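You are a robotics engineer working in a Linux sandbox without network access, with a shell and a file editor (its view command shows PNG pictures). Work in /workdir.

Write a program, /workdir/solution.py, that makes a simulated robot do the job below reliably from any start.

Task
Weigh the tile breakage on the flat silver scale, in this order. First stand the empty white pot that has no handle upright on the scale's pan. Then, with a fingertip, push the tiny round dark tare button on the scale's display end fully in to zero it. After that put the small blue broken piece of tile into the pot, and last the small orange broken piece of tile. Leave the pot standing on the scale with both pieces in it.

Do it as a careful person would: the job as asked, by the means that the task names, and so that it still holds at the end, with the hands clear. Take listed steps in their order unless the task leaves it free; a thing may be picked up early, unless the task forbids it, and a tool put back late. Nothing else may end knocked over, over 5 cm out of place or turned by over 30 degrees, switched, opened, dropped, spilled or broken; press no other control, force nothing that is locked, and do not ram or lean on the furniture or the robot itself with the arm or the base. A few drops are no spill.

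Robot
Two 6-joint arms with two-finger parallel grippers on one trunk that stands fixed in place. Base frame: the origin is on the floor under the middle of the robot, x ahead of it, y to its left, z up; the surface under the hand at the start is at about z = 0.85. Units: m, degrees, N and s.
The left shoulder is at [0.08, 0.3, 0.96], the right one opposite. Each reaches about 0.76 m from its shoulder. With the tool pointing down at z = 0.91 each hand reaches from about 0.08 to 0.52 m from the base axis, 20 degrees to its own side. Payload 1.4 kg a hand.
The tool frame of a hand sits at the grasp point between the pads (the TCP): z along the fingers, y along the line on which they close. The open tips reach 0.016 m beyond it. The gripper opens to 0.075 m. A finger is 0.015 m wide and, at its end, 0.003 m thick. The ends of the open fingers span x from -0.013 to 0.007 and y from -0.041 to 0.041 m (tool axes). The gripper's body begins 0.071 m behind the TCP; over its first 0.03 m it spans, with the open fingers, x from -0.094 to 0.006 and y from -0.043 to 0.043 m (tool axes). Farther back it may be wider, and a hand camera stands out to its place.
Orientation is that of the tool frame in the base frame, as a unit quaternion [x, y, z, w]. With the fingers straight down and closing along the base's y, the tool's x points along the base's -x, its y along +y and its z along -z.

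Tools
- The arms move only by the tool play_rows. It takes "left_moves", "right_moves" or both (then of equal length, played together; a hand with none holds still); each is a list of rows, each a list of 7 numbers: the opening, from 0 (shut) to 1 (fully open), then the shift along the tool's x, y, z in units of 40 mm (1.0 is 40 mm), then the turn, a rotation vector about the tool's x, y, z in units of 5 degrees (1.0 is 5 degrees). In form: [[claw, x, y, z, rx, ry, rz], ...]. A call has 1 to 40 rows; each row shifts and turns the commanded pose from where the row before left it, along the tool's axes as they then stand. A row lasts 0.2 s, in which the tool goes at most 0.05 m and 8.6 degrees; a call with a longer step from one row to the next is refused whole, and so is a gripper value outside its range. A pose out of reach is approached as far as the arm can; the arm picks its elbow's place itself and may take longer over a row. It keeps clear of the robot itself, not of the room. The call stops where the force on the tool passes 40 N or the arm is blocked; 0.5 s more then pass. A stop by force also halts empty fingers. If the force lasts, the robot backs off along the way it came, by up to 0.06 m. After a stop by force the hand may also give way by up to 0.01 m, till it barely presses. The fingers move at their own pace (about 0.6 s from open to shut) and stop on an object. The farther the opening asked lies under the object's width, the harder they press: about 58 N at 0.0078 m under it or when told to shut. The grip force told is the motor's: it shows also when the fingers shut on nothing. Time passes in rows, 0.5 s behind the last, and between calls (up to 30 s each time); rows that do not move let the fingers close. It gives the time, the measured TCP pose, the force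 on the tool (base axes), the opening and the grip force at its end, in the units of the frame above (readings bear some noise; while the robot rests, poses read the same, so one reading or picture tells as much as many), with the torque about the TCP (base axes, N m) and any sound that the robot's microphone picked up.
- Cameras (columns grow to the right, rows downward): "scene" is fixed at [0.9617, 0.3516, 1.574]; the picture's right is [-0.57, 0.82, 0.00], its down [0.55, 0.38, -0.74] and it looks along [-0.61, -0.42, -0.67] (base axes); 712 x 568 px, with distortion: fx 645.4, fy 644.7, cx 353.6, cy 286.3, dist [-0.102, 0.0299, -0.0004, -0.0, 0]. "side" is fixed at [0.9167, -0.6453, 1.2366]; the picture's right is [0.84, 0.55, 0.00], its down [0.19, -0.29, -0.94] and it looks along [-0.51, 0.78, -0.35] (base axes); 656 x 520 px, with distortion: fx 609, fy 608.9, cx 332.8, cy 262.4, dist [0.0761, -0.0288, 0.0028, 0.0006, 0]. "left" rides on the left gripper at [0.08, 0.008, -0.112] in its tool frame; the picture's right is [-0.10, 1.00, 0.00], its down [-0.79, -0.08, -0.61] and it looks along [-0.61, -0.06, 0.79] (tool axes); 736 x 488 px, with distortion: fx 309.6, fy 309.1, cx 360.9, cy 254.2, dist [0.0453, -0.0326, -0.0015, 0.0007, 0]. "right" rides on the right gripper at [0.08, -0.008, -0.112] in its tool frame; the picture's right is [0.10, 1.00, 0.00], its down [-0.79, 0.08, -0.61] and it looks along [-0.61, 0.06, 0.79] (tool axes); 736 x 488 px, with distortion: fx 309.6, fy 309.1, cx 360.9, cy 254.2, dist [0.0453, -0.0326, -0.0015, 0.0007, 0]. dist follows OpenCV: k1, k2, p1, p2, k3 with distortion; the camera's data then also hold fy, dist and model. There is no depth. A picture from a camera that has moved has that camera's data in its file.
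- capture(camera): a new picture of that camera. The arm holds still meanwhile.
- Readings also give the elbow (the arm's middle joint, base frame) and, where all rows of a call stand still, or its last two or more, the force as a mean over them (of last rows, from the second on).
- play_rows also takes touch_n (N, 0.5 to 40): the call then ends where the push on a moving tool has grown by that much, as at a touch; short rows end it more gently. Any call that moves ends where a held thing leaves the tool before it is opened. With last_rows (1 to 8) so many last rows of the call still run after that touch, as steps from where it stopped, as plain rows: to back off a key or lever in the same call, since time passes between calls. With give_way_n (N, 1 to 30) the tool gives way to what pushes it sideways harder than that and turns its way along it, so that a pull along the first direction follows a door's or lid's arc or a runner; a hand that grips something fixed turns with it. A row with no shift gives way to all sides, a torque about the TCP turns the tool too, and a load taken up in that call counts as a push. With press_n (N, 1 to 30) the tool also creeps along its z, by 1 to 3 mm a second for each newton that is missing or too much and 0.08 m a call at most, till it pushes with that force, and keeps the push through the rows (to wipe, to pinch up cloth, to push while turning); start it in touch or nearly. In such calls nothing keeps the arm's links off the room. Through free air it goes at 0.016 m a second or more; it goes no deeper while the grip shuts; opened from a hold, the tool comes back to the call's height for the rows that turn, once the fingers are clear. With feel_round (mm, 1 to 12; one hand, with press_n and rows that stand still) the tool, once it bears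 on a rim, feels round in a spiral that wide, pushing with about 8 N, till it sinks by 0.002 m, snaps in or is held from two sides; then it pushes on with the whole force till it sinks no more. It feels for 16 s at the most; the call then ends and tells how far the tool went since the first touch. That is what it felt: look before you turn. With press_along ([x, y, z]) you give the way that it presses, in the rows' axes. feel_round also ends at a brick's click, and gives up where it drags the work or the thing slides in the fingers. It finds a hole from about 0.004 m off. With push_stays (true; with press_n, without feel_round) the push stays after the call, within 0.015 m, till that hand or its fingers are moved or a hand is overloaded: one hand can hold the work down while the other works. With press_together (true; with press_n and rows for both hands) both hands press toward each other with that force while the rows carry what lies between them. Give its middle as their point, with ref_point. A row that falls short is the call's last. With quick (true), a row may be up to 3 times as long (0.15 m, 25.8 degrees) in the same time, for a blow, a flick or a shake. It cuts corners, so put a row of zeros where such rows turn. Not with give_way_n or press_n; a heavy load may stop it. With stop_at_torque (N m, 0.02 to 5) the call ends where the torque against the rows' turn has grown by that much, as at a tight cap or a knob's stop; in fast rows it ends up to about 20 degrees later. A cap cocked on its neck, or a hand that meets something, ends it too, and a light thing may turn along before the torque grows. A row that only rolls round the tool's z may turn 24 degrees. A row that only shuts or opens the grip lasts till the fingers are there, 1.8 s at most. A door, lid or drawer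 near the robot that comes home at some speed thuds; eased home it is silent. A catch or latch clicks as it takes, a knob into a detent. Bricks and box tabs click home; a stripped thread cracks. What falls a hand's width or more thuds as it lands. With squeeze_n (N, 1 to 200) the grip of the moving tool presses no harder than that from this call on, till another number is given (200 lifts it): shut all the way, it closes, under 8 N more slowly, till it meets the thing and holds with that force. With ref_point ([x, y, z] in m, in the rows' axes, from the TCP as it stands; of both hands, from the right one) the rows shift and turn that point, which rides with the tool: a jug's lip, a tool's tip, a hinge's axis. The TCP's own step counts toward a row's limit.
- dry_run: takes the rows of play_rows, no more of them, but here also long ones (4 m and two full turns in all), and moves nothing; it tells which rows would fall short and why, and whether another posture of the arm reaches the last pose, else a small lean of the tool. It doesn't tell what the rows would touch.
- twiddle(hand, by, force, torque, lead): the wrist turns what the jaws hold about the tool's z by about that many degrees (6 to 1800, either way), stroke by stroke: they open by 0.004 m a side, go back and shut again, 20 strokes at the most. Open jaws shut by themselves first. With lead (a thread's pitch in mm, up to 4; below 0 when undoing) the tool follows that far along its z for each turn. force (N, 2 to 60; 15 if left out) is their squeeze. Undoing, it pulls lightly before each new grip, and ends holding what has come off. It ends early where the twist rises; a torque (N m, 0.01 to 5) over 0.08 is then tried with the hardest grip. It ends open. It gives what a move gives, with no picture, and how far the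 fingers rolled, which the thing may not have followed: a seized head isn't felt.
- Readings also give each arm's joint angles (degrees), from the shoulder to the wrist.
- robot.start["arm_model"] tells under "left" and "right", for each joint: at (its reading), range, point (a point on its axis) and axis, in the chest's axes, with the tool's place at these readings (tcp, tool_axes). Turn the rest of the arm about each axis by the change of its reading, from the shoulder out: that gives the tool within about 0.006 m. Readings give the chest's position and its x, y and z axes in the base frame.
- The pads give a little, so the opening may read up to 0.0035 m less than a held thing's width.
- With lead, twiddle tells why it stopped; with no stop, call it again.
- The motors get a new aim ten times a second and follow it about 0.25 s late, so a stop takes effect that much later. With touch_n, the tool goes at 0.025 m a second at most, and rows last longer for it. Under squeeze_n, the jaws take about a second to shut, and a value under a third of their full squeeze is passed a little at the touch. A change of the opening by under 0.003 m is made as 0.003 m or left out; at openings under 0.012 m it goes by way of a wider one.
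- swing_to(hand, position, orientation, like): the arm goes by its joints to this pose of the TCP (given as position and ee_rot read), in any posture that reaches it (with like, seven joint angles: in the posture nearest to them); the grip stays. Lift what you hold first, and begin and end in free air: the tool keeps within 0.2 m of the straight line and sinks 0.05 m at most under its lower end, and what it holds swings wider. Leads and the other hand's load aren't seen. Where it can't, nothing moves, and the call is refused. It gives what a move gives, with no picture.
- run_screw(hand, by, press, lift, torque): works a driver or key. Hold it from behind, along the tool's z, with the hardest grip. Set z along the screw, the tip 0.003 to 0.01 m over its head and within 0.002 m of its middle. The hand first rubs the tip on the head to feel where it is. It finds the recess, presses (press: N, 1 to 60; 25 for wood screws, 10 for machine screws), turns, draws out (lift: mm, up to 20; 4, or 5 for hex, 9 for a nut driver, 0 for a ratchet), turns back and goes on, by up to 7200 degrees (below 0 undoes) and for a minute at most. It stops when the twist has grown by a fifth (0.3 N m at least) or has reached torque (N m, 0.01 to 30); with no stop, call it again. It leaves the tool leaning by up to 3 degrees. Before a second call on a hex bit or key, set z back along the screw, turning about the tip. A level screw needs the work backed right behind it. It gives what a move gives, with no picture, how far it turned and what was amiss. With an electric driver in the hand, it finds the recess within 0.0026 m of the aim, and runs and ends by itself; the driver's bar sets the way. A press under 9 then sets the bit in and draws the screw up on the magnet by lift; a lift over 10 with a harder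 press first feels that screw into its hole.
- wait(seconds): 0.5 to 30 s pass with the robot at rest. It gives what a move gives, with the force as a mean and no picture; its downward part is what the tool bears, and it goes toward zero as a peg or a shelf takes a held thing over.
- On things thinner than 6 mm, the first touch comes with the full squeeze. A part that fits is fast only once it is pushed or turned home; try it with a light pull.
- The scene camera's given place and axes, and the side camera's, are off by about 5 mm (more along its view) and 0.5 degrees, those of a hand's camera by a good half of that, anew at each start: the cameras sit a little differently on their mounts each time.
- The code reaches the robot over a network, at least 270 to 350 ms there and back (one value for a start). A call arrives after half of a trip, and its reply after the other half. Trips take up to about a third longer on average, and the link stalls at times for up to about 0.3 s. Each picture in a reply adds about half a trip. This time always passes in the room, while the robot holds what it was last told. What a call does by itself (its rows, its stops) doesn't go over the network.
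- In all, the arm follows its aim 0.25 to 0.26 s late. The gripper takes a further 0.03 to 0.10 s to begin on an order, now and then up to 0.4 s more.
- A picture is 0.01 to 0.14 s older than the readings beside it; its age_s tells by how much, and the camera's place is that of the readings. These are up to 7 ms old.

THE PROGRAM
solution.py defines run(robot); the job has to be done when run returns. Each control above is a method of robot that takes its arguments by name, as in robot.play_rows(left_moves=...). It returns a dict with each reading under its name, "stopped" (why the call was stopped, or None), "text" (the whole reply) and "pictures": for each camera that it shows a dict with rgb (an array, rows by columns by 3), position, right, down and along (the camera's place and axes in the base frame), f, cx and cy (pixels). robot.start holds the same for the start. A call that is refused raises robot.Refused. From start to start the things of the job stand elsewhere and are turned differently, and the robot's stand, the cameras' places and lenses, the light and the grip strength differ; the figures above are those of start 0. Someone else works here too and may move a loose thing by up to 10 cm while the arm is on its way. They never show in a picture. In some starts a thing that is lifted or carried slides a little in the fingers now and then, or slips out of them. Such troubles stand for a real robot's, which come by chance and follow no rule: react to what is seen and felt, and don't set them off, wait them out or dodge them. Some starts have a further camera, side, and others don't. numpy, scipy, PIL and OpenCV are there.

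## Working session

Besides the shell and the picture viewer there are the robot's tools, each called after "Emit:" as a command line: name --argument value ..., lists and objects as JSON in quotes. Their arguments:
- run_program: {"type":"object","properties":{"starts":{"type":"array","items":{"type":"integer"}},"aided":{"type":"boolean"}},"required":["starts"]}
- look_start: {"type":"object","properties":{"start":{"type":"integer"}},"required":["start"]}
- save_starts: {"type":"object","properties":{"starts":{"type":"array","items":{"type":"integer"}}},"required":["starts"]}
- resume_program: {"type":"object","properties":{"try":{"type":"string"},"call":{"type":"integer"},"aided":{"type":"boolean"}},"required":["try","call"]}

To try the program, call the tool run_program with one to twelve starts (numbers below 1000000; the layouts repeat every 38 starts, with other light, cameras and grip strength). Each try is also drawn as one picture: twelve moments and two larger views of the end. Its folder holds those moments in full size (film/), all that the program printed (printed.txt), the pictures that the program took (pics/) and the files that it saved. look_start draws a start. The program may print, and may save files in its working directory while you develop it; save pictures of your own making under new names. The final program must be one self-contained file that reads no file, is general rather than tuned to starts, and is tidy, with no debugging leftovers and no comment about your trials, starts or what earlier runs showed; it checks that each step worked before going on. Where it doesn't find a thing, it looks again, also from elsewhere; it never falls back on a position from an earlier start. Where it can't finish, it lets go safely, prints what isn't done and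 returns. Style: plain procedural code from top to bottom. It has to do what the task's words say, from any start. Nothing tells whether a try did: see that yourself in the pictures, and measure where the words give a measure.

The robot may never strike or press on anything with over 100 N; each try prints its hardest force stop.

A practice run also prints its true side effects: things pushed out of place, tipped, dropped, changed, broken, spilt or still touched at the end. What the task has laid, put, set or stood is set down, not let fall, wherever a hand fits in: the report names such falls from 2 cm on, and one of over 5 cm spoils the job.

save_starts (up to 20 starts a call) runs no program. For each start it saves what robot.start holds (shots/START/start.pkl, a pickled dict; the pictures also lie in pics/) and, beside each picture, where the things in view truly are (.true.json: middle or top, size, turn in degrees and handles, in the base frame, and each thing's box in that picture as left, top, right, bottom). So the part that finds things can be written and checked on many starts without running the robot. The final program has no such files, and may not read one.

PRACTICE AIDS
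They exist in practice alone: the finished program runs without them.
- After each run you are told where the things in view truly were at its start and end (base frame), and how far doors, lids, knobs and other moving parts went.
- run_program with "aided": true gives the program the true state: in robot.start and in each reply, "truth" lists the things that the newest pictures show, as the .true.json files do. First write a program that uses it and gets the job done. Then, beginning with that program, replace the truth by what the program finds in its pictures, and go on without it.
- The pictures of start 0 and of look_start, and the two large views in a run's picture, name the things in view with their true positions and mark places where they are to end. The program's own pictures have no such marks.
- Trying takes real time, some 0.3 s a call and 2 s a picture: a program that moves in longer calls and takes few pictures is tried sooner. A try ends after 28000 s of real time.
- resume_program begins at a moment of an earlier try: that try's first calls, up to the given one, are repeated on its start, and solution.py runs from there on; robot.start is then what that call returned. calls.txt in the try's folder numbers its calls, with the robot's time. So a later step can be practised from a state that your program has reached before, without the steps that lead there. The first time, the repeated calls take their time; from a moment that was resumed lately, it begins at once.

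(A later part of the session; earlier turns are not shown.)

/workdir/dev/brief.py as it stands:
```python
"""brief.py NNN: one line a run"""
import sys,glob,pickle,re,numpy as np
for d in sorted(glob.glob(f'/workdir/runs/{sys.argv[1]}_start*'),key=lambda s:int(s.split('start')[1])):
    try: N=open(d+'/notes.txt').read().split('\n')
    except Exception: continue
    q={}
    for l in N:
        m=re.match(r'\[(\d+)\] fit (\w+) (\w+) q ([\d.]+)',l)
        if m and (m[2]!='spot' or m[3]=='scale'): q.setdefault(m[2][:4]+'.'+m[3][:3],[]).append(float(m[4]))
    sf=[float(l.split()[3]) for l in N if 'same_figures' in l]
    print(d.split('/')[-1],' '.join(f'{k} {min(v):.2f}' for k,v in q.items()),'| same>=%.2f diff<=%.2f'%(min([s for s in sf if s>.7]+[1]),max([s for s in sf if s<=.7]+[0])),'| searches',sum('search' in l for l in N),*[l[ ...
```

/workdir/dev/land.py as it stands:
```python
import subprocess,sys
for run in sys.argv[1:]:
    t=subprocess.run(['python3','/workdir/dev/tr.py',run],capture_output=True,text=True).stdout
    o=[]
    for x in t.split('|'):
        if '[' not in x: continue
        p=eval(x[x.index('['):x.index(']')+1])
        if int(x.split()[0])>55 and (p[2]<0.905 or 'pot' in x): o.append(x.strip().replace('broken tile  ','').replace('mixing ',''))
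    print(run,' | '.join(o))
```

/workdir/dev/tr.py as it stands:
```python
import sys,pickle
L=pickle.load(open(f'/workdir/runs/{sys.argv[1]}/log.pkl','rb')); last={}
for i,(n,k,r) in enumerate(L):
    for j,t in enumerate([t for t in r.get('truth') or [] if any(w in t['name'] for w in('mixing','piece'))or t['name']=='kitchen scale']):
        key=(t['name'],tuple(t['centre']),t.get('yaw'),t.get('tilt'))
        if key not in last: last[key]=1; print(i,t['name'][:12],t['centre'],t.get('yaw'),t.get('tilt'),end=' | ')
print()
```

Emit:
run_program --starts '[215,217,219,220,221,222,223,224,225,226]' --aided true

```text
start 215: the program ran to its end; ended at 230 s after 119 calls; force stops 0; side effects: none; picture: runs/021_start215/film.png
truly, at the start (base frame, m): mixing pot middle [0.508, 0.264, 0.908], turned 137.0 degrees; kitchen scale pan top [0.558, 0.0, 0.868], turned -90.0 degrees; kitchen scale tare button middle [0.454, -0.055, 0.869], slid to -0.0 (shut 0.0, open 0.002); broken tile piece middle [0.499, -0.164, 0.859], turned -86.0 degrees; broken tile piece middle [0.614, -0.248, 0.859], turned -19.0 degrees; kitchen scale middle [0.54, 0.0, 0.859], turned -90.0 degrees; sanding block middle [0.75, -0.32, 0.865], turned -5.0 degrees; sample drawer middle [0.638, -0.49, 0.698], slid to 0.0 (shut 0.0, open 0.36); sponge middle [0.74, -0.45, 0.866]; paint brush middle [0.57, -0.65, 0.858], turned -85.0 degrees; cloth drawer middle [0.638, -0.02, 0.698], slid to 0.0 (shut 0.0, open 0.36); flower tile middle [0.77, -0.1, 0.859], turned -92.0 degrees; tool drawer middle [0.638, 0.525, 0.698], slid to 0.0 (shut 0.0, open 0.36)
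truly, at the end (base frame, m): mixing pot middle [0.565, 0.001, 0.926], turned 108.0 degrees; kitchen scale tare button middle [0.454, -0.055, 0.869], slid to -0.0 (shut 0.0, open 0.002); broken tile piece middle [0.57, -0.003, 0.881], turned -146.0 degrees; broken tile piece middle [0.569, -0.002, 0.899], turned 11.0 degrees; paint brush middle [0.57, -0.65, 0.858], turned -85.0 degrees
truly, parts that move: kitchen scale tare button slides from 0 (shut) to 2 (open) mm: -0 at the start, -0 to 2 on the way, -0 at the end; sample drawer slides from 0 (shut) to 360 (open) mm: 0 at the start, 0 to 0 on the way, 0 at the end; cloth drawer slides from 0 (shut) to 360 (open) mm: 0 at the start, 0 to 0 on the way, 0 at the end; tool drawer slides from 0 (shut) to 360 (open) mm: 0 at the start, 0 to 0 on the way, 0 at the end

start 217: the program ran to its end; ended at 232 s after 128 calls; force stops 0; side effects: none; picture: runs/021_start217/film.png
truly, at the start (base frame, m): mixing pot middle [0.529, 0.113, 0.908], turned 6.0 degrees; kitchen scale pan top [0.558, -0.05, 0.868], turned -90.0 degrees; kitchen scale tare button middle [0.454, -0.105, 0.869], slid to -0.0 (shut 0.0, open 0.002); broken tile piece middle [0.44, -0.292, 0.859], turned -164.0 degrees; broken tile piece middle [0.554, -0.353, 0.859], turned -144.0 degrees; kitchen scale middle [0.54, -0.05, 0.859], turned -90.0 degrees; tool drawer middle [0.638, 0.475, 0.698], slid to 0.0 (shut 0.0, open 0.36); sanding block middle [0.75, -0.37, 0.865], turned -5.0 degrees; cloth drawer middle [0.638, -0.07, 0.698], slid to 0.0 (shut 0.0, open 0.36); sample drawer middle [0.638, -0.54, 0.698], slid to 0.0 (shut 0.0, open 0.36); hand mould middle [0.79, 0.32, 0.867], turned -90.0 degrees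; sponge middle [0.74, -0.5, 0.866]; flower tile middle [0.77, -0.15, 0.859], turned -92.0 degrees; ring stencil middle [0.78, 0.1, 0.883], turned -86.0 degrees; paint brush middle [0.57, -0.7, 0.858], turned -85.0 degrees
truly, at the end (base frame, m): mixing pot middle [0.565, -0.051, 0.926], turned -13.0 degrees; kitchen scale pan top [0.558, -0.05, 0.868], turned -90.0 degrees; kitchen scale tare button middle [0.454, -0.105, 0.869], slid to -0.0 (shut 0.0, open 0.002); paint brush middle [0.57, -0.7, 0.858], turned -85.0 degrees
truly, parts that move: kitchen scale tare button slides from 0 (shut) to 2 (open) mm: -0 at the start, -0 to 2 on the way, -0 at the end; tool drawer slides from 0 (shut) to 360 (open) mm: 0 at the start, 0 to 0 on the way, 0 at the end; cloth drawer slides from 0 (shut) to 360 (open) mm: 0 at the start, 0 to 0 on the way, 0 at the end; sample drawer slides from 0 (shut) to 360 (open) mm: 0 at the start, 0 to 0 on the way, 0 at the end

start 219: the program ran to its end; ended at 222 s after 118 calls; force stops 0; side effects: none; picture: runs/021_start219/film.png
truly, at the start (base frame, m): mixing pot middle [0.467, 0.214, 0.908], turned 137.0 degrees; kitchen scale pan top [0.558, -0.05, 0.868], turned -90.0 degrees; kitchen scale tare button middle [0.454, -0.105, 0.869], slid to -0.0 (shut 0.0, open 0.002); broken tile piece middle [0.509, -0.199, 0.859], turned -112.0 degrees; broken tile piece middle [0.605, -0.368, 0.859], turned 99.0 degrees; kitchen scale middle [0.54, -0.05, 0.859], turned -90.0 degrees; sanding block middle [0.75, -0.37, 0.865], turned -5.0 degrees; cloth drawer middle [0.638, -0.07, 0.698], slid to 0.0 (shut 0.0, open 0.36); sample drawer middle [0.638, -0.54, 0.698], slid to 0.0 (shut 0.0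, open 0.36); sponge middle [0.74, -0.5, 0.866]; flower tile middle [0.77, -0.15, 0.859], turned -92.0 degrees; tool drawer middle [0.638, 0.475, 0.698], slid to 0.0 (shut 0.0, open 0.36); paint brush middle [0.57, -0.7, 0.858], turned -85.0 degrees
truly, at the end (base frame, m): mixing pot middle [0.562, -0.05, 0.926], turned 105.0 degrees; kitchen scale pan top [0.558, -0.05, 0.868], turned -90.0 degrees; kitchen scale tare button middle [0.454, -0.105, 0.869], slid to -0.0 (shut 0.0, open 0.002); broken tile piece middle [0.567, -0.054, 0.899], turned -153.0 degrees; paint brush middle [0.57, -0.7, 0.858], turned -85.0 degrees
truly, parts that move: kitchen scale tare button slides from 0 (shut) to 2 (open) mm: -0 at the start, -0 to 2 on the way, -0 at the end; cloth drawer slides from 0 (shut) to 360 (open) mm: 0 at the start, 0 to 0 on the way, 0 at the end; sample drawer slides from 0 (shut) to 360 (open) mm: 0 at the start, 0 to 0 on the way, 0 at the end; tool drawer slides from 0 (shut) to 360 (open) mm: 0 at the start, 0 to 0 on the way, 0 at the end

start 220: the program ran to its end; ended at 229 s after 118 calls; force stops 0; side effects: none; picture: runs/021_start220/film.png
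truly, at the start (base frame, m): mixing pot middle [0.453, 0.28, 0.908], turned -97.0 degrees; kitchen scale pan top [0.508, -0.05, 0.868], turned -90.0 degrees; kitchen scale tare button middle [0.404, -0.105, 0.869], slid to -0.0 (shut 0.0, open 0.002); broken tile piece middle [0.42, -0.18, 0.859], turned -174.0 degrees; broken tile piece middle [0.543, -0.344, 0.859], turned -100.0 degrees; kitchen scale middle [0.49, -0.05, 0.859], turned -90.0 degrees; sanding block middle [0.7, -0.37, 0.865], turned -5.0 degrees; tool drawer middle [0.588, 0.475, 0.698], slid to 0.0 (shut 0.0, open 0.36); cloth drawer middle [0.588, -0.07, 0.698], slid to 0.0 (shut 0.0, open 0.36); sponge middle [0.69, -0.5, 0.866]; flower tile middle [0.72, -0.15, 0.859], turned -92.0 degrees; sample drawer middle [0.588, -0.54, 0.698], slid to 0.0 (shut 0.0, open 0.36); unpressed blue-faced cake middle [0.72, 0.55, 0.863], turned -87.0 degrees; paint brush middle [0.52, -0.7, 0.858], turned -85.0 degrees
truly, at the end (base frame, m): mixing pot middle [0.513, -0.048, 0.926], turned -134.0 degrees; kitchen scale tare button middle [0.404, -0.105, 0.869], slid to -0.0 (shut 0.0, open 0.002); paint brush middle [0.52, -0.7, 0.858], turned -85.0 degrees
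truly, parts that move: kitchen scale tare button slides from 0 (shut) to 2 (open) mm: -0 at the start, -0 to 2 on the way, -0 at the end; tool drawer slides from 0 (shut) to 360 (open) mm: 0 at the start, 0 to 0 on the way, 0 at the end; cloth drawer slides from 0 (shut) to 360 (open) mm: 0 at the start, 0 to 0 on the way, 0 at the end; sample drawer slides from 0 (shut) to 360 (open) mm: 0 at the start, 0 to 0 on the way, 0 at the end

start 221: the program ran to its end; ended at 231 s after 126 calls; force stops 0; side effects: none; picture: runs/021_start221/film.png
truly, at the start (base frame, m): mixing pot middle [0.59, 0.167, 0.908], turned -103.0 degrees; kitchen scale pan top [0.608, -0.1, 0.868], turned -90.0 degrees; kitchen scale tare button middle [0.504, -0.155, 0.869], slid to -0.0 (shut 0.0, open 0.002); broken tile piece middle [0.552, -0.265, 0.859], turned -151.0 degrees; broken tile piece middle [0.613, -0.372, 0.859], turned -76.0 degrees; kitchen scale middle [0.59, -0.1, 0.859], turned -90.0 degrees; tool drawer middle [0.688, 0.425, 0.698], slid to 0.0 (shut 0.0, open 0.36); cloth drawer middle [0.688, -0.12, 0.698], slid to 0.0 (shut 0.0, open 0.36); sanding block middle [0.8, -0.42, 0.865], turned -5.0 degrees; flower tile middle [0.82, -0.2, 0.859], turned -92.0 degrees; hand mould middle [0.84, 0.27, 0.867], turned -90.0 degrees
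truly, at the end (base frame, m): mixing pot middle [0.618, -0.094, 0.926], turned -137.0 degrees; kitchen scale pan top [0.608, -0.1, 0.868], turned -90.0 degrees; kitchen scale tare button middle [0.504, -0.155, 0.869], slid to -0.0 (shut 0.0, open 0.002)
truly, parts that move: kitchen scale tare button slides from 0 (shut) to 2 (open) mm: -0 at the start, -0 to 2 on the way, -0 at the end; tool drawer slides from 0 (shut) to 360 (open) mm: 0 at the start, 0 to 0 on the way, 0 at the end; cloth drawer slides from 0 (shut) to 360 (open) mm: 0 at the start, 0 to 0 on the way, 0 at the end; sample drawer slides from 0 (shut) to 360 (open) mm: 0 at the start, 0 to 0 on the way, 0 at the end

start 222: the program ran to its end; ended at 235 s after 128 calls; force stops 0; side effects: none; picture: runs/021_start222/film.png
truly, at the start (base frame, m): mixing pot middle [0.606, 0.139, 0.908], turned -152.0 degrees; kitchen scale pan top [0.608, -0.05, 0.868], turned -90.0 degrees; kitchen scale tare button middle [0.504, -0.105, 0.869], slid to -0.0 (shut 0.0, open 0.002); broken tile piece middle [0.49, -0.249, 0.859], turned -169.0 degrees; broken tile piece middle [0.631, -0.301, 0.859], turned -57.0 degrees; kitchen scale middle [0.59, -0.05, 0.859], turned -90.0 degrees; tool drawer middle [0.688, 0.475, 0.698], slid to 0.0 (shut 0.0, open 0.36); sanding block middle [0.8, -0.37, 0.865], turned -5.0 degrees; cloth drawer middle [0.688, -0.07, 0.698], slid to 0.0 (shut 0.0, open 0.36); sample drawer middle [0.688, -0.54, 0.698], slid to 0.0 (shut 0.0, open 0.36); sponge middle [0.79, -0.5, 0.866]; hand mould middle [0.84, 0.32, 0.867], turned -90.0 degrees
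truly, at the end (base frame, m): mixing pot middle [0.621, -0.042, 0.926], turned -166.0 degrees; kitchen scale pan top [0.608, -0.05, 0.868], turned -90.0 degrees; kitchen scale tare button middle [0.504, -0.105, 0.869], slid to -0.0 (shut 0.0, open 0.002); broken tile piece middle [0.617, -0.031, 0.899], turned 34.0 degrees
truly, parts that move: kitchen scale tare button slides from 0 (shut) to 2 (open) mm: -0 at the start, -0 to 2 on the way, -0 at the end; tool drawer slides from 0 (shut) to 360 (open) mm: 0 at the start, 0 to 0 on the way, 0 at the end; cloth drawer slides from 0 (shut) to 360 (open) mm: 0 at the start, 0 to 0 on the way, 0 at the end; sample drawer slides from 0 (shut) to 360 (open) mm: 0 at the start, 0 to 0 on the way, 0 at the end

start 223: the program ran to its end; ended at 216 s after 117 calls; force stops 0; side effects: none; picture: runs/021_start223/film.png
truly, at the start (base frame, m): mixing pot middle [0.512, 0.29, 0.908], turned -58.0 degrees; kitchen scale pan top [0.558, -0.05, 0.868], turned -90.0 degrees; kitchen scale tare button middle [0.454, -0.105, 0.869], slid to -0.0 (shut 0.0, open 0.002); broken tile piece middle [0.456, -0.206, 0.859], turned -121.0 degrees; broken tile piece middle [0.63, -0.331, 0.859], turned 176.0 degrees; kitchen scale middle [0.54, -0.05, 0.859], turned -90.0 degrees; sanding block middle [0.75, -0.37, 0.865], turned -5.0 degrees; cloth drawer middle [0.638, -0.07, 0.698], slid to 0.0 (shut 0.0, open 0.36); sample drawer middle [0.638, -0.54, 0.698], slid to 0.0 (shut 0.0, open 0.36); sponge middle [0.74, -0.5, 0.866]; flower tile middle [0.77, -0.15, 0.859], turned -92.0 degrees; tool drawer middle [0.638, 0.475, 0.698], slid to 0.0 (shut 0.0, open 0.36); paint brush middle [0.57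, -0.7, 0.858], turned -85.0 degrees
truly, at the end (base frame, m): mixing pot middle [0.564, -0.048, 0.926], turned -100.0 degrees; kitchen scale pan top [0.558, -0.05, 0.868], turned -90.0 degrees; kitchen scale tare button middle [0.454, -0.105, 0.869], slid to -0.0 (shut 0.0, open 0.002); broken tile piece middle [0.563, -0.054, 0.899], turned -144.0 degrees; paint brush middle [0.57, -0.7, 0.858], turned -85.0 degrees
truly, parts that move: kitchen scale tare button slides from 0 (shut) to 2 (open) mm: -0 at the start, -0 to 2 on the way, -0 at the end; cloth drawer slides from 0 (shut) to 360 (open) mm: 0 at the start, 0 to 0 on the way, 0 at the end; sample drawer slides from 0 (shut) to 360 (open) mm: 0 at the start, 0 to 0 on the way, 0 at the end; tool drawer slides from 0 (shut) to 360 (open) mm: 0 at the start, 0 to 0 on the way, 0 at the end

start 224: the program ran to its end; ended at 236 s after 120 calls; force stops 0; side effects: none; picture: runs/021_start224/film.png
truly, at the start (base frame, m): mixing pot middle [0.509, 0.261, 0.908], turned 8.0 degrees; kitchen scale pan top [0.558, 0.0, 0.868], turned -90.0 degrees; kitchen scale tare button middle [0.454, -0.055, 0.869], slid to -0.0 (shut 0.0, open 0.002); broken tile piece middle [0.512, -0.168, 0.859], turned -76.0 degrees; broken tile piece middle [0.526, -0.31, 0.859], turned -93.0 degrees; kitchen scale middle [0.54, 0.0, 0.859], turned -90.0 degrees; sanding block middle [0.75, -0.32, 0.865], turned -5.0 degrees; sample drawer middle [0.638, -0.49, 0.698], slid to 0.0 (shut 0.0, open 0.36); sponge middle [0.74, -0.45, 0.866]; paint brush middle [0.57, -0.65, 0.858], turned -85.0 degrees; cloth drawer middle [0.638, -0.02, 0.698], slid to 0.0 (shut 0.0, open 0.36); flower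 tile middle [0.77, -0.1, 0.859], turned -92.0 degrees; tool drawer middle [0.638, 0.525, 0.698], slid to 0.0 (shut 0.0, open 0.36)
truly, at the end (base frame, m): mixing pot middle [0.565, 0.003, 0.926], turned -23.0 degrees; kitchen scale tare button middle [0.454, -0.055, 0.869], slid to -0.0 (shut 0.0, open 0.002); paint brush middle [0.57, -0.65, 0.858], turned -85.0 degrees
truly, parts that move: kitchen scale tare button slides from 0 (shut) to 2 (open) mm: -0 at the start, -0 to 2 on the way, -0 at the end; sample drawer slides from 0 (shut) to 360 (open) mm: 0 at the start, 0 to 0 on the way, 0 at the end; cloth drawer slides from 0 (shut) to 360 (open) mm: 0 at the start, 0 to 0 on the way, 0 at the end; tool drawer slides from 0 (shut) to 360 (open) mm: 0 at the start, 0 to 0 on the way, 0 at the end

start 225: the program ran to its end; ended at 226 s after 122 calls; force stops 0; side effects: none; picture: runs/021_start225/film.png
truly, at the start (base frame, m): mixing pot middle [0.503, 0.227, 0.908], turned -173.0 degrees; kitchen scale pan top [0.558, 0.0, 0.868], turned -90.0 degrees; kitchen scale tare button middle [0.454, -0.055, 0.869], slid to -0.0 (shut 0.0, open 0.002); broken tile piece middle [0.491, -0.146, 0.859], turned -161.0 degrees; broken tile piece middle [0.63, -0.296, 0.859], turned 46.0 degrees; kitchen scale middle [0.54, 0.0, 0.859], turned -90.0 degrees; sanding block middle [0.75, -0.32, 0.865], turned -5.0 degrees; sample drawer middle [0.638, -0.49, 0.698], slid to 0.0 (shut 0.0, open 0.36); sponge middle [0.74, -0.45, 0.866]; paint brush middle [0.57, -0.65, 0.858], turned -85.0 degrees; cloth drawer middle [0.638, -0.02, 0.698], slid to 0.0 (shut 0.0, open 0.36); flower tile middle [0.77, -0.1, 0.859], turned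 -92.0 degrees; tool drawer middle [0.638, 0.525, 0.698], slid to 0.0 (shut 0.0, open 0.36)
truly, at the end (base frame, m): mixing pot middle [0.568, 0.006, 0.926], turned 172.0 degrees; kitchen scale pan top [0.558, 0.0, 0.868], turned -90.0 degrees; kitchen scale tare button middle [0.454, -0.055, 0.869], slid to -0.0 (shut 0.0, open 0.002); paint brush middle [0.57, -0.65, 0.858], turned -85.0 degrees
truly, parts that move: kitchen scale tare button slides from 0 (shut) to 2 (open) mm: -0 at the start, -0 to 2 on the way, -0 at the end; sample drawer slides from 0 (shut) to 360 (open) mm: 0 at the start, 0 to 0 on the way, 0 at the end; cloth drawer slides from 0 (shut) to 360 (open) mm: 0 at the start, 0 to 0 on the way, 0 at the end; tool drawer slides from 0 (shut) to 360 (open) mm: 0 at the start, 0 to 0 on the way, 0 at the end

start 226: the program ran to its end; ended at 222 s after 124 calls; force stops 0; side effects: none; picture: runs/021_start226/film.png
truly, at the start (base frame, m): mixing pot middle [0.511, 0.244, 0.908], turned 148.0 degrees; kitchen scale pan top [0.608, -0.05, 0.868], turned -90.0 degrees; kitchen scale tare button middle [0.504, -0.105, 0.869], slid to -0.0 (shut 0.0, open 0.002); broken tile piece middle [0.56, -0.183, 0.859], turned 79.0 degrees; broken tile piece middle [0.614, -0.366, 0.859], turned -164.0 degrees; kitchen scale middle [0.59, -0.05, 0.859], turned -90.0 degrees; sanding block middle [0.8, -0.37, 0.865], turned -5.0 degrees; cloth drawer middle [0.688, -0.07, 0.698], slid to 0.0 (shut 0.0, open 0.36); sample drawer middle [0.688, -0.54, 0.698], slid to 0.0 (shut 0.0, open 0.36); sponge middle [0.79, -0.5, 0.866]
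truly, at the end (base frame, m): mixing pot middle [0.622, -0.048, 0.926], turned 103.0 degrees; kitchen scale pan top [0.608, -0.05, 0.868], turned -90.0 degrees; kitchen scale tare button middle [0.504, -0.105, 0.869], slid to -0.0 (shut 0.0, open 0.002)
truly, parts that move: kitchen scale tare button slides from 0 (shut) to 2 (open) mm: -0 at the start, -0 to 2 on the way, -0 at the end; cloth drawer slides from 0 (shut) to 360 (open) mm: 0 at the start, 0 to 0 on the way, 0 at the end; sample drawer slides from 0 (shut) to 360 (open) mm: 0 at the start, 0 to 0 on the way, 0 at the end; tool drawer slides from 0 (shut) to 360 (open) mm: 0 at the start, 0 to 0 on the way, 0 at the end
```

```bash
cd /workdir; python3 dev/brief.py 021 | cut -c1-200; for d in runs/021_*; do echo -n "$(basename $d) $(grep -h "check_pot_stays" $d/notes.txt | tail -2| awk '{printf "%s/%s ", $4,$6}')"; python3 dev/land.py $(basename $d) | tr '|' '\n' | grep -v "pot\|0.859\]" | awk -F'[][]' '{split($2,a,","); if (a[2]>-0.13) printf "[%s] ", $2}'; echo; done; cat > dev/ends.py <<'E'
"""ends.py NNN: last hand view (display) and last scene view of each run, cropped round the scale"""
import sys,glob,json,cv2,numpy as np
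tiles=[]
for d in sorted(glob.glob(f'/workdir/runs/{sys.argv[1]}_start*'),key=lambda s:int(s.split('start')[1])):
    r=sorted(glob.glob(d+'/pics/*_right.png'))[-1]; s=sorted(glob.glob(d+'/pics/*_scene.png'))[-1]
    a=cv2.rotate(cv2.imread(r)[0:330,200:530],cv2.ROTATE_180); b=cv2.imread(s)[200:530,100:480]
    t=cv2.resize(np.hstack([a,b]),None,fx=0.7,fy=0.7,interpolation=cv2.INTER_AREA)
    cv2.putText(t,d.split('_')[-1],(4,18),0,0.6,(0,255,255),2); tiles.append(t)
while len(tiles)%3: tiles.append(tiles[0]*0)
cv2.imwrite('/workdir/dev/m3.png',np.vstack([np.hstack(tiles[i:i+3]) for i in range(0,len(tiles),3)]))
E
python3 dev/ends.py 021
```

```text
021_start215 spot.sca 0.82 foll.pot 0.83 stan.pot 0.76 foll.sca 0.78 foll.blu 0.70 held.blu 0.71 foll.ora 0.74 held.ora 0.61 | same>=1.00 diff<=0.23 | searches 9
021_start217 spot.sca 0.78 foll.pot 0.85 stan.pot 0.80 foll.sca 0.75 foll.blu 0.64 held.blu 0.69 foll.ora 0.66 held.ora 0.74 | same>=1.00 diff<=0.28 | searches 9
021_start219 spot.sca 0.80 foll.pot 0.85 stan.pot 0.80 foll.sca 0.76 foll.blu 0.63 held.blu 0.74 foll.ora 0.70 held.ora 0.58 | same>=1.00 diff<=0.24 | searches 9
021_start220 spot.sca 0.82 foll.pot 0.86 stan.pot 0.83 foll.sca 0.78 foll.blu 0.70 held.blu 0.73 foll.ora 0.71 held.ora 0.73 | same>=0.99 diff<=0.23 | searches 9
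021_start221 spot.sca 0.81 foll.pot 0.84 stan.pot 0.79 foll.sca 0.79 foll.blu 0.71 held.blu 0.77 foll.ora 0.69 held.ora 0.45 | same>=1.00 diff<=0.23 | searches 9
021_start222 spot.sca 0.79 foll.pot 0.83 stan.pot 0.77 foll.sca 0.79 foll.blu 0.68 held.blu 0.78 foll.ora 0.67 held.ora 0.49 | same>=0.99 diff<=0.21 | searches 9
021_start223 spot.sca 0.79 foll.pot 0.86 stan.pot 0.76 foll.sca 0.77 foll.blu 0.61 held.blu 0.70 foll.ora 0.69 held.ora 0.68 | same>=1.00 diff<=0.29 | searches 9
021_start224 spot.sca 0.81 foll.pot 0.84 stan.pot 0.80 foll.sca 0.75 foll.blu 0.66 held.blu 0.77 foll.ora 0.77 held.ora 0.81 | same>=0.99 diff<=0.23 | searches 9
021_start225 spot.sca 0.80 foll.pot 0.86 stan.pot 0.79 foll.sca 0.76 foll.blu 0.67 held.blu 0.72 foll.ora 0.64 held.ora 0.63 | same>=0.99 diff<=0.25 | searches 9
021_start226 spot.sca 0.78 foll.pot 0.82 stan.pot 0.76 foll.sca 0.78 foll.blu 0.60 held.blu 0.71 foll.ora 0.69 held.ora 0.79 | same>=1.00 diff<=0.25 | searches 9
021_start215 0.49/0.49 0.52/0.52 [0.57, -0.003, 0.881] [0.569, -0.002, 0.899] 
021_start217 0.60/0.60 0.59/0.59 [0.567, -0.053, 0.881] [0.567, -0.049, 0.899] 
021_start219 0.47/0.47 0.52/0.52 [0.567, -0.052, 0.881] [0.567, -0.054, 0.899] 
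021_start220 0.63/0.63 0.68/0.68 [0.513, -0.048, 0.881] [0.511, -0.053, 0.899] 
021_start221 0.47/0.47 0.54/0.54 [0.626, -0.107, 0.881] [0.62, -0.089, 0.899] 
021_start222 0.40/0.40 0.43/0.43 [0.626, -0.047, 0.881] [0.617, -0.031, 0.899] 
021_start223 0.55/0.55 0.57/0.57 [0.565, -0.051, 0.881] [0.563, -0.054, 0.899] 
021_start224 0.54/0.54 0.56/0.56 [0.565, 0.012, 0.881] [0.566, -0.002, 0.899] 
021_start225 0.40/0.40 0.39/0.39 [0.575, 0.001, 0.881] [0.567, 0.01, 0.899] 
021_start226 0.50/0.50 0.51/0.51 [0.625, -0.033, 0.881] [0.62, -0.047, 0.899] 
```

```bash
cd /workdir && ls && ls src dev && wc -l src/*.py && cat dev/build.sh && cat src/10_head.py src/20_motion.py
```

```text
__pycache__
dev
pics
runs
shots
solution.py
src
start0
dev:
brief.py
build.sh
calfing.py
calls.py
calpiece.py
calpot.py
calscale.py
cam.py
clear.py
cmd.py
drift.py
e1.py
e2.py
e3.py
ends.py
explib.py
fit0.py
force_drop.py
force_wide.py
fp.py
gaps.py
kin.py
lag.py
land.py
lib.py
m1.png
m2.png
m3.png
mont.py
no_side.py
ov.py
press.py
prog.py
rel.py
src_018
sub.py
summ.py
t0.txt
t1.py
t1.txt
t2.py
t2.txt
t3.py
t3.txt
tf1.py
tf2.py
tf3.py
tilts.py
tint.pkl
tint.py
tint2.py
tips.pkl
tips.py
tone.py
tp1.py
tplan.py
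tpw.py
tpw2.py
tr.py
tshape.py
vis.py
wrap.py

src:
10_head.py
20_motion.py
30_vision.py
40_find.py
50_job.py
  145 src/10_head.py
  139 src/20_motion.py
  244 src/30_vision.py
  181 src/40_find.py
  348 src/50_job.py
 1057 total
#!/bin/sh
cd /workdir
if [ "$1" = final ]; then cat src/*.py > solution.py; else cat src/*.py dev/wrap.py > solution.py; fi
python3 -m py_compile solution.py && wc -l solution.py
"""Weigh the tile breakage: pot on the scale, tare, blue piece in, orange piece in.

The left hand carries the pot by its rim; the right hand presses the button and carries the
pieces. The fixed cameras tell roughly where things are. Each last approach is steered by
fitting the thing's outline in the hand's own camera, which is first calibrated against the
fingers. Lengths are in metres and angles in radians, unless they are named otherwise.

A thing's pose is [x, y, z, yaw, lean about x, lean about y]. In a hand's camera the lean
also takes up the difference between the hand's true and its read orientation.
"""
from itertools import product
from types import SimpleNamespace

import cv2
import numpy as np
from scipy.spatial.transform import Rotation

UP = np.array([0.0, 0.0, 1.0])
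BENCH = 0.85
TRAVEL = 1.05  # at this height a hand and its load clear the pot on the scale
ROUNDS = 16  # steps of the job, with those that have to be done again
SURE = 0.55  # the least quality at which the fit of an outline is believed
LIKELY = 0.47  # the same, right where the thing was a moment ago
GLARE = 3.55  # a view's brightness from which its colours are not to be trusted
# The part of the bench that is searched, as the middles of square cells.
CELL = 0.2
CELLS = np.array(list(product((0.35, 0.55, 0.75), np.arange(-0.5, 0.51, CELL), [BENCH])))

# The pot; its origin is the middle of the rim.
POT_HEIGHT, POT_RIM, POT_WALL, POT_TAPER, POT_FOOT = 0.115, 0.050, 0.004, 0.068, 0.0432
# The scale; its origin is the middle of its top, x points away from the display end.
SCALE_HEIGHT, SCALE_HALF = 0.018, np.array([0.1095, 0.0846])
PAN_MIDDLE = np.array([0.017, 0.0, 0.0])
BUTTON, BUTTON_RADIUS, BUTTON_RISE = np.array([-0.087, -0.055, 0.0]), 0.0091, 0.003
DISPLAY = np.array([[-99.5, -30.2, 0], [-99.5, 30.2, 0], [-75, 30.2, 0], [-75, -30.2, 0]]) / 1000
# A piece of tile; however it lies, its origin is this high above the ground under it.
PIECE_HEIGHT = 0.018
PIECE = np.array([[x, y, z] for z in (9, -9)
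                  for x, y in ((-32.5, -22), (32.6, -22), (9.7, 21.8), (-24.5, 11))]) / 1000
# Its faces, the broad ones first; seen from outside, their vertices run anticlockwise.
FACES = [[5, 4, 7, 6], [0, 1, 2, 3], [1, 0, 4, 5], [2, 1, 5, 6], [3, 2, 6, 7], [0, 3, 7, 4]]

# The gripper, in tool axes. A finger's outline is as its camera sees it, with y from the pad.
OPEN = 0.075
FINGER = np.array([[6.7, 19.2, -40.1], [6.7, 7.3, -11.6], [6.7, 2.5, 15.1], [6.7, 0, 15.1],
                   [-5.4, 0, 14.9], [-22.9, 0, -8.1], [-38.2, 0, -33.1]]) / 1000
TIP, PAD, CAMERA = FINGER[3], np.array([-0.001, 0.0, 0.008]), np.array([0.08, 0.0, -0.112])

# How each kind of line shows: the gains for an inner side that is brighter, greener or warmer
# than the outer one, for a step of brightness either way, and for a thin bright streak.
GAINS = {"edge": (0, 0, 0, 10, 0), "ridge": (0, 0, 0, 0, 14), "crease": (0, 0, 0, 7, 28),
         "bright": (12, 0, 0, 0, 0), "dark": (-5, 0, 0, 0, 0), "finger": (-8, 0, 0, 0, 0),
         "display": (0, 25, 0, 4, 0), "blue": (0, 12, -2.5, 0, 0), "orange": (0, -10, 3, 0, 0)}


class Setback(Exception):
    """Something went wrong; the step is to be tried again from how things now stand."""


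# ---------------------------------------------------------------- geometry

def unit(v):
    return v / (np.linalg.norm(v, axis=-1, keepdims=True) + 1e-12)


def along(heading):
    return np.array([np.cos(heading), np.sin(heading), 0.0])


def turn(vector):
    return cv2.Rodrigues(np.asarray(vector, float))[0]


def turn_between(start, end):
    """Rotation vector, in base axes, that takes one orientation to the other."""
    return Rotation.from_matrix(end @ start.T).as_rotvec()


def lean_of(pose):
    return turn([pose[4], pose[5], 0.0])


def axes_of(pose):
    return lean_of(pose) @ turn(pose[3] * UP)


def placed(pose, points):
    return points @ axes_of(pose).T + pose[:3]


def relative(pose, points):
    return (points - pose[:3]) @ axes_of(pose)


def tool_axes(heading, tilt, roll=0.0):
    """Fingers down and tilted towards the heading; with no roll they close on a level line."""
    return turn(heading * UP) @ turn([roll, 0.0, 0.0]) @ turn([0.0, np.pi - tilt, 0.0])


def grid(half, step, heights=(0.0,)):
    steps = np.arange(-half, half + 1e-9, step)
    return np.array(np.meshgrid(steps, steps, heights)).reshape(3, -1).T


def arc(middle, radius, first=0.0, last=2 * np.pi, count=16):
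    angles = np.linspace(first, last, count + 1)
    radius = radius / np.cos((last - first) / count / 2)
    return middle + radius * np.c_[np.cos(angles), np.sin(angles), 0 * angles]


def side_normals(corners):
    """Outward normals of a level polygon whose corners run anticlockwise."""
    return unit(np.cross(np.roll(corners, -1, 0) - corners, UP))


def face_normal(corners):
    return unit(np.cross(corners[1] - corners[0], corners[2] - corners[1]))


def hand_points(opening):
    """Points on the fingers, the gripper's body and its camera, in tool axes."""
    back = np.arange(-TIP[2], 0.07, 0.004)
    front = np.interp(back, [-0.015, 0.008, 0.033, 0.066], [-0.0054, -0.023, -0.038, -0.06])
    thick = np.interp(back, [-0.015, 0.012, 0.04, 0.05], [0.003, 0.0073, 0.019, 0.025])
    finger = np.vstack([np.c_[front + share * (TIP[0] - front), opening / 2 + part * thick, -back]
                        for share, part in ((0, 0), (0, 0.5), (0.5, 0.75), (1, 1), (1, 0))])
    body = list(product(np.linspace(-0.094, 0.006, 6), np.linspace(-0.045, 0.045, 5), (-0.071, -0.1)))
    camera = CAMERA + list(product((-0.04, -0.018, 0.018), (-0.026, 0.026), (-0.018, 0.018)))
    return np.vstack([finger, finger * [1, -1, 1], body, camera])


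def room(points, things):
    """How far these points stay from the things, each taken as an upright prism."""
    least = np.inf
    for thing in things:
        local, normals = relative(thing.pose, points), side_normals(thing.shape.corners)
        beside = local @ normals.T - np.sum(thing.shape.corners * normals, 1)
        least = min(least, np.maximum(beside.max(1), local[:, 2] - thing.shape.top).min())
    return least


def lies_on(pose, thing):
    return room(np.array([[*pose[:2], BENCH]]), [thing]) < 0


# ---------------------------------------------------------------- the arms

def arm_of(start, hand):
    """The six moving joints of an arm, in the base frame."""
    model = start["arm_model"][hand]
    chest, axes = np.array(start["chest position"]), np.array(start["chest axes"])
    used = [i for i, (low, high) in enumerate(model["range"]) if high > low]
    return SimpleNamespace(
        at=np.radians(model["at"])[used], limits=np.radians(model["range"])[used],
        points=np.array(model["point"])[used] @ axes + chest,
        directions=unit(np.array(model["axis"])[used] @ axes),
        tcp=np.array(model["tcp"]) @ axes + chest,
        tool=Rotation.from_matrix((np.array(model["tool_axes"]) @ axes).T).as_matrix())


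def in_reach(rig, hand, position, axes, bend=0.65):
    """Whether the arm gets to a pose with some degrees to spare at every joint."""
    arm = rig.arms[hand]
    low, high = arm.limits[:, 0] + 0.06, arm.limits[:, 1] - 0.06
    low[2] = bend  # a nearly straight elbow follows small corrections badly
    angles = np.clip(arm.at, low, high)
    for _ in range(30):
        rotation, shift, points, directions = np.eye(3), np.zeros(3), [], []
        for point, direction, change in zip(arm.points, arm.directions, angles - arm.at):
            points.append(rotation @ point + shift)
            directions.append(rotation @ direction)
            rotation = rotation @ turn(direction * change)
            shift = points[-1] - rotation @ point
        tcp = rotation @ arm.tcp + shift
        error = np.r_[position - tcp, 0.3 * turn_between(rotation @ arm.tool, axes)]
        if np.linalg.norm(error) < 5e-4:
            return True
        directions = np.array(directions)
        jacobian = np.r_[np.cross(directions, tcp - np.array(points)).T, 0.3 * directions.T]
        step = np.linalg.solve(jacobian.T @ jacobian + 2e-5 * np.eye(6), jacobian.T @ error)
        angles = np.clip(angles + step / max(1.0, np.abs(step).max() / 0.4), low, high)
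    return False


def bearing(rig, hand, position):
    """Heading from the shoulder to a place."""
    x, y = position[:2] - rig.arms[hand].points[0, :2]
    return np.arctan2(y, x)


def leaned(rig, hand, position, axes, bend=0.65):
    """These axes, leaned outwards no more than the arm needs to reach the place."""
    hinge = np.cross(along(bearing(rig, hand, position)), UP)
    for angle in np.radians(np.arange(0, 70, 2)):
        if in_reach(rig, hand, position, turn(angle * hinge) @ axes, bend):
            return turn(angle * hinge) @ axes
    raise Setback(f"a place is out of the {hand} arm's reach")


def tool_pose(rig, hand):
    return (np.array(rig.reading[hand + "_position"]),
            Rotation.from_quat(rig.reading[hand + "_ee_rot"]).as_matrix())


def gap(rig, hand):
    return rig.reading[hand + "_finger_gap"]


def holding(rig, hand):
    return rig.opening[hand] == 0 and gap(rig, hand) > 0.002


def move(rig, hand, position, axes, step=0.025):
    """Go straight to a pose, to within the joints' friction, in rows of at most this length.

    The way is taken from the readings, so the arm's sag is made up for. The rows are in the
    commanded axes, which are therefore kept track of; since a row that falls short takes the
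    command back with it, that track is also drawn towards the readings.
    """
    now, now_axes = tool_pose(rig, hand)
    shift, rotation = position - now, turn_between(now_axes, axes)
    commanded, rows = rig.commanded[hand], []
    count = int(np.ceil(max(np.linalg.norm(shift) / step, np.linalg.norm(rotation) / (4 * step), 1)))
    for _ in range(count):
        rows.append([rig.opening[hand] / OPEN, *(commanded.T @ shift / count / 0.04),
                     *(np.degrees(commanded.T @ rotation) / count / 5)])
        commanded = turn(rotation / count) @ commanded
    for first in range(0, count, 40):
        rig.reading = rig.robot.play_rows(**{hand + "_moves": np.array(rows[first:first + 40]).tolist()})
        if rig.reading["stopped"]:
            rig.commanded[hand] = tool_pose(rig, hand)[1]
            raise Setback(rig.reading["stopped"])
    now, now_axes = tool_pose(rig, hand)
    rig.commanded[hand] = turn(turn_between(commanded, now_axes) / 5) @ commanded
    if np.linalg.norm(now - position) > 0.06:
        raise Setback(f"the {hand} hand fell short")


def settle(rig, hand, position, axes, within, step=0.008):
    """Go to a pose, correcting by the readings. A descent goes in stages, so as not to overshoot."""
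    for _ in range(4):
        now, now_axes = tool_pose(rig, hand)
        angle = np.linalg.norm(turn_between(now_axes, axes))
        if np.linalg.norm(position - now) < within and angle < 0.02 + 4 * within:
            break
        move(rig, hand, position + 0.4 * max(now[2] - position[2] - 0.008, 0) * UP, axes, step)


def rise(rig, hand, height):
    """Go straight up to a height: the first centimetres without turning, if the arm can."""
    position, axes = tool_pose(rig, hand)
    if height - position[2] > 0.06:
        move(rig, hand, position + 0.04 * UP, leaned(rig, hand, position + 0.04 * UP, axes, 0.5), 0.014)
    if height - position[2] > 0.012:
        position[2] = height
        settle(rig, hand, position, leaned(rig, hand, position, axes), 0.015, 0.02)


def travel(rig, hand, position, axes):
    """Go to a pose by way of the height at which nothing is in the way."""
    rise(rig, hand, TRAVEL)
    above = np.r_[position[:2], max(position[2], TRAVEL)]
    settle(rig, hand, above, leaned(rig, hand, above, axes), 0.02, 0.025)
    if position[2] < TRAVEL - 0.005:
        move(rig, hand, position, leaned(rig, hand, position, axes), 0.02)


def park(rig, hand):
    position = np.array([0.28, 0.45 if hand == "left" else -0.45, TRAVEL])
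    travel(rig, hand, position, tool_axes(bearing(rig, hand, position), np.radians(15)))


def set_fingers(rig, hand, opening):
    if min(opening, OPEN) != rig.opening[hand]:
        rig.opening[hand] = min(opening, OPEN)
        rows = [[rig.opening[hand] / OPEN, 0, 0, 0, 0, 0, 0]] * 3
        rig.reading = rig.robot.play_rows(**{hand + "_moves": rows}, squeeze_n=30)


def let_go(rig, hand):
    set_fingers(rig, hand, gap(rig, hand) + 0.02)
    rise(rig, hand, TRAVEL)
```

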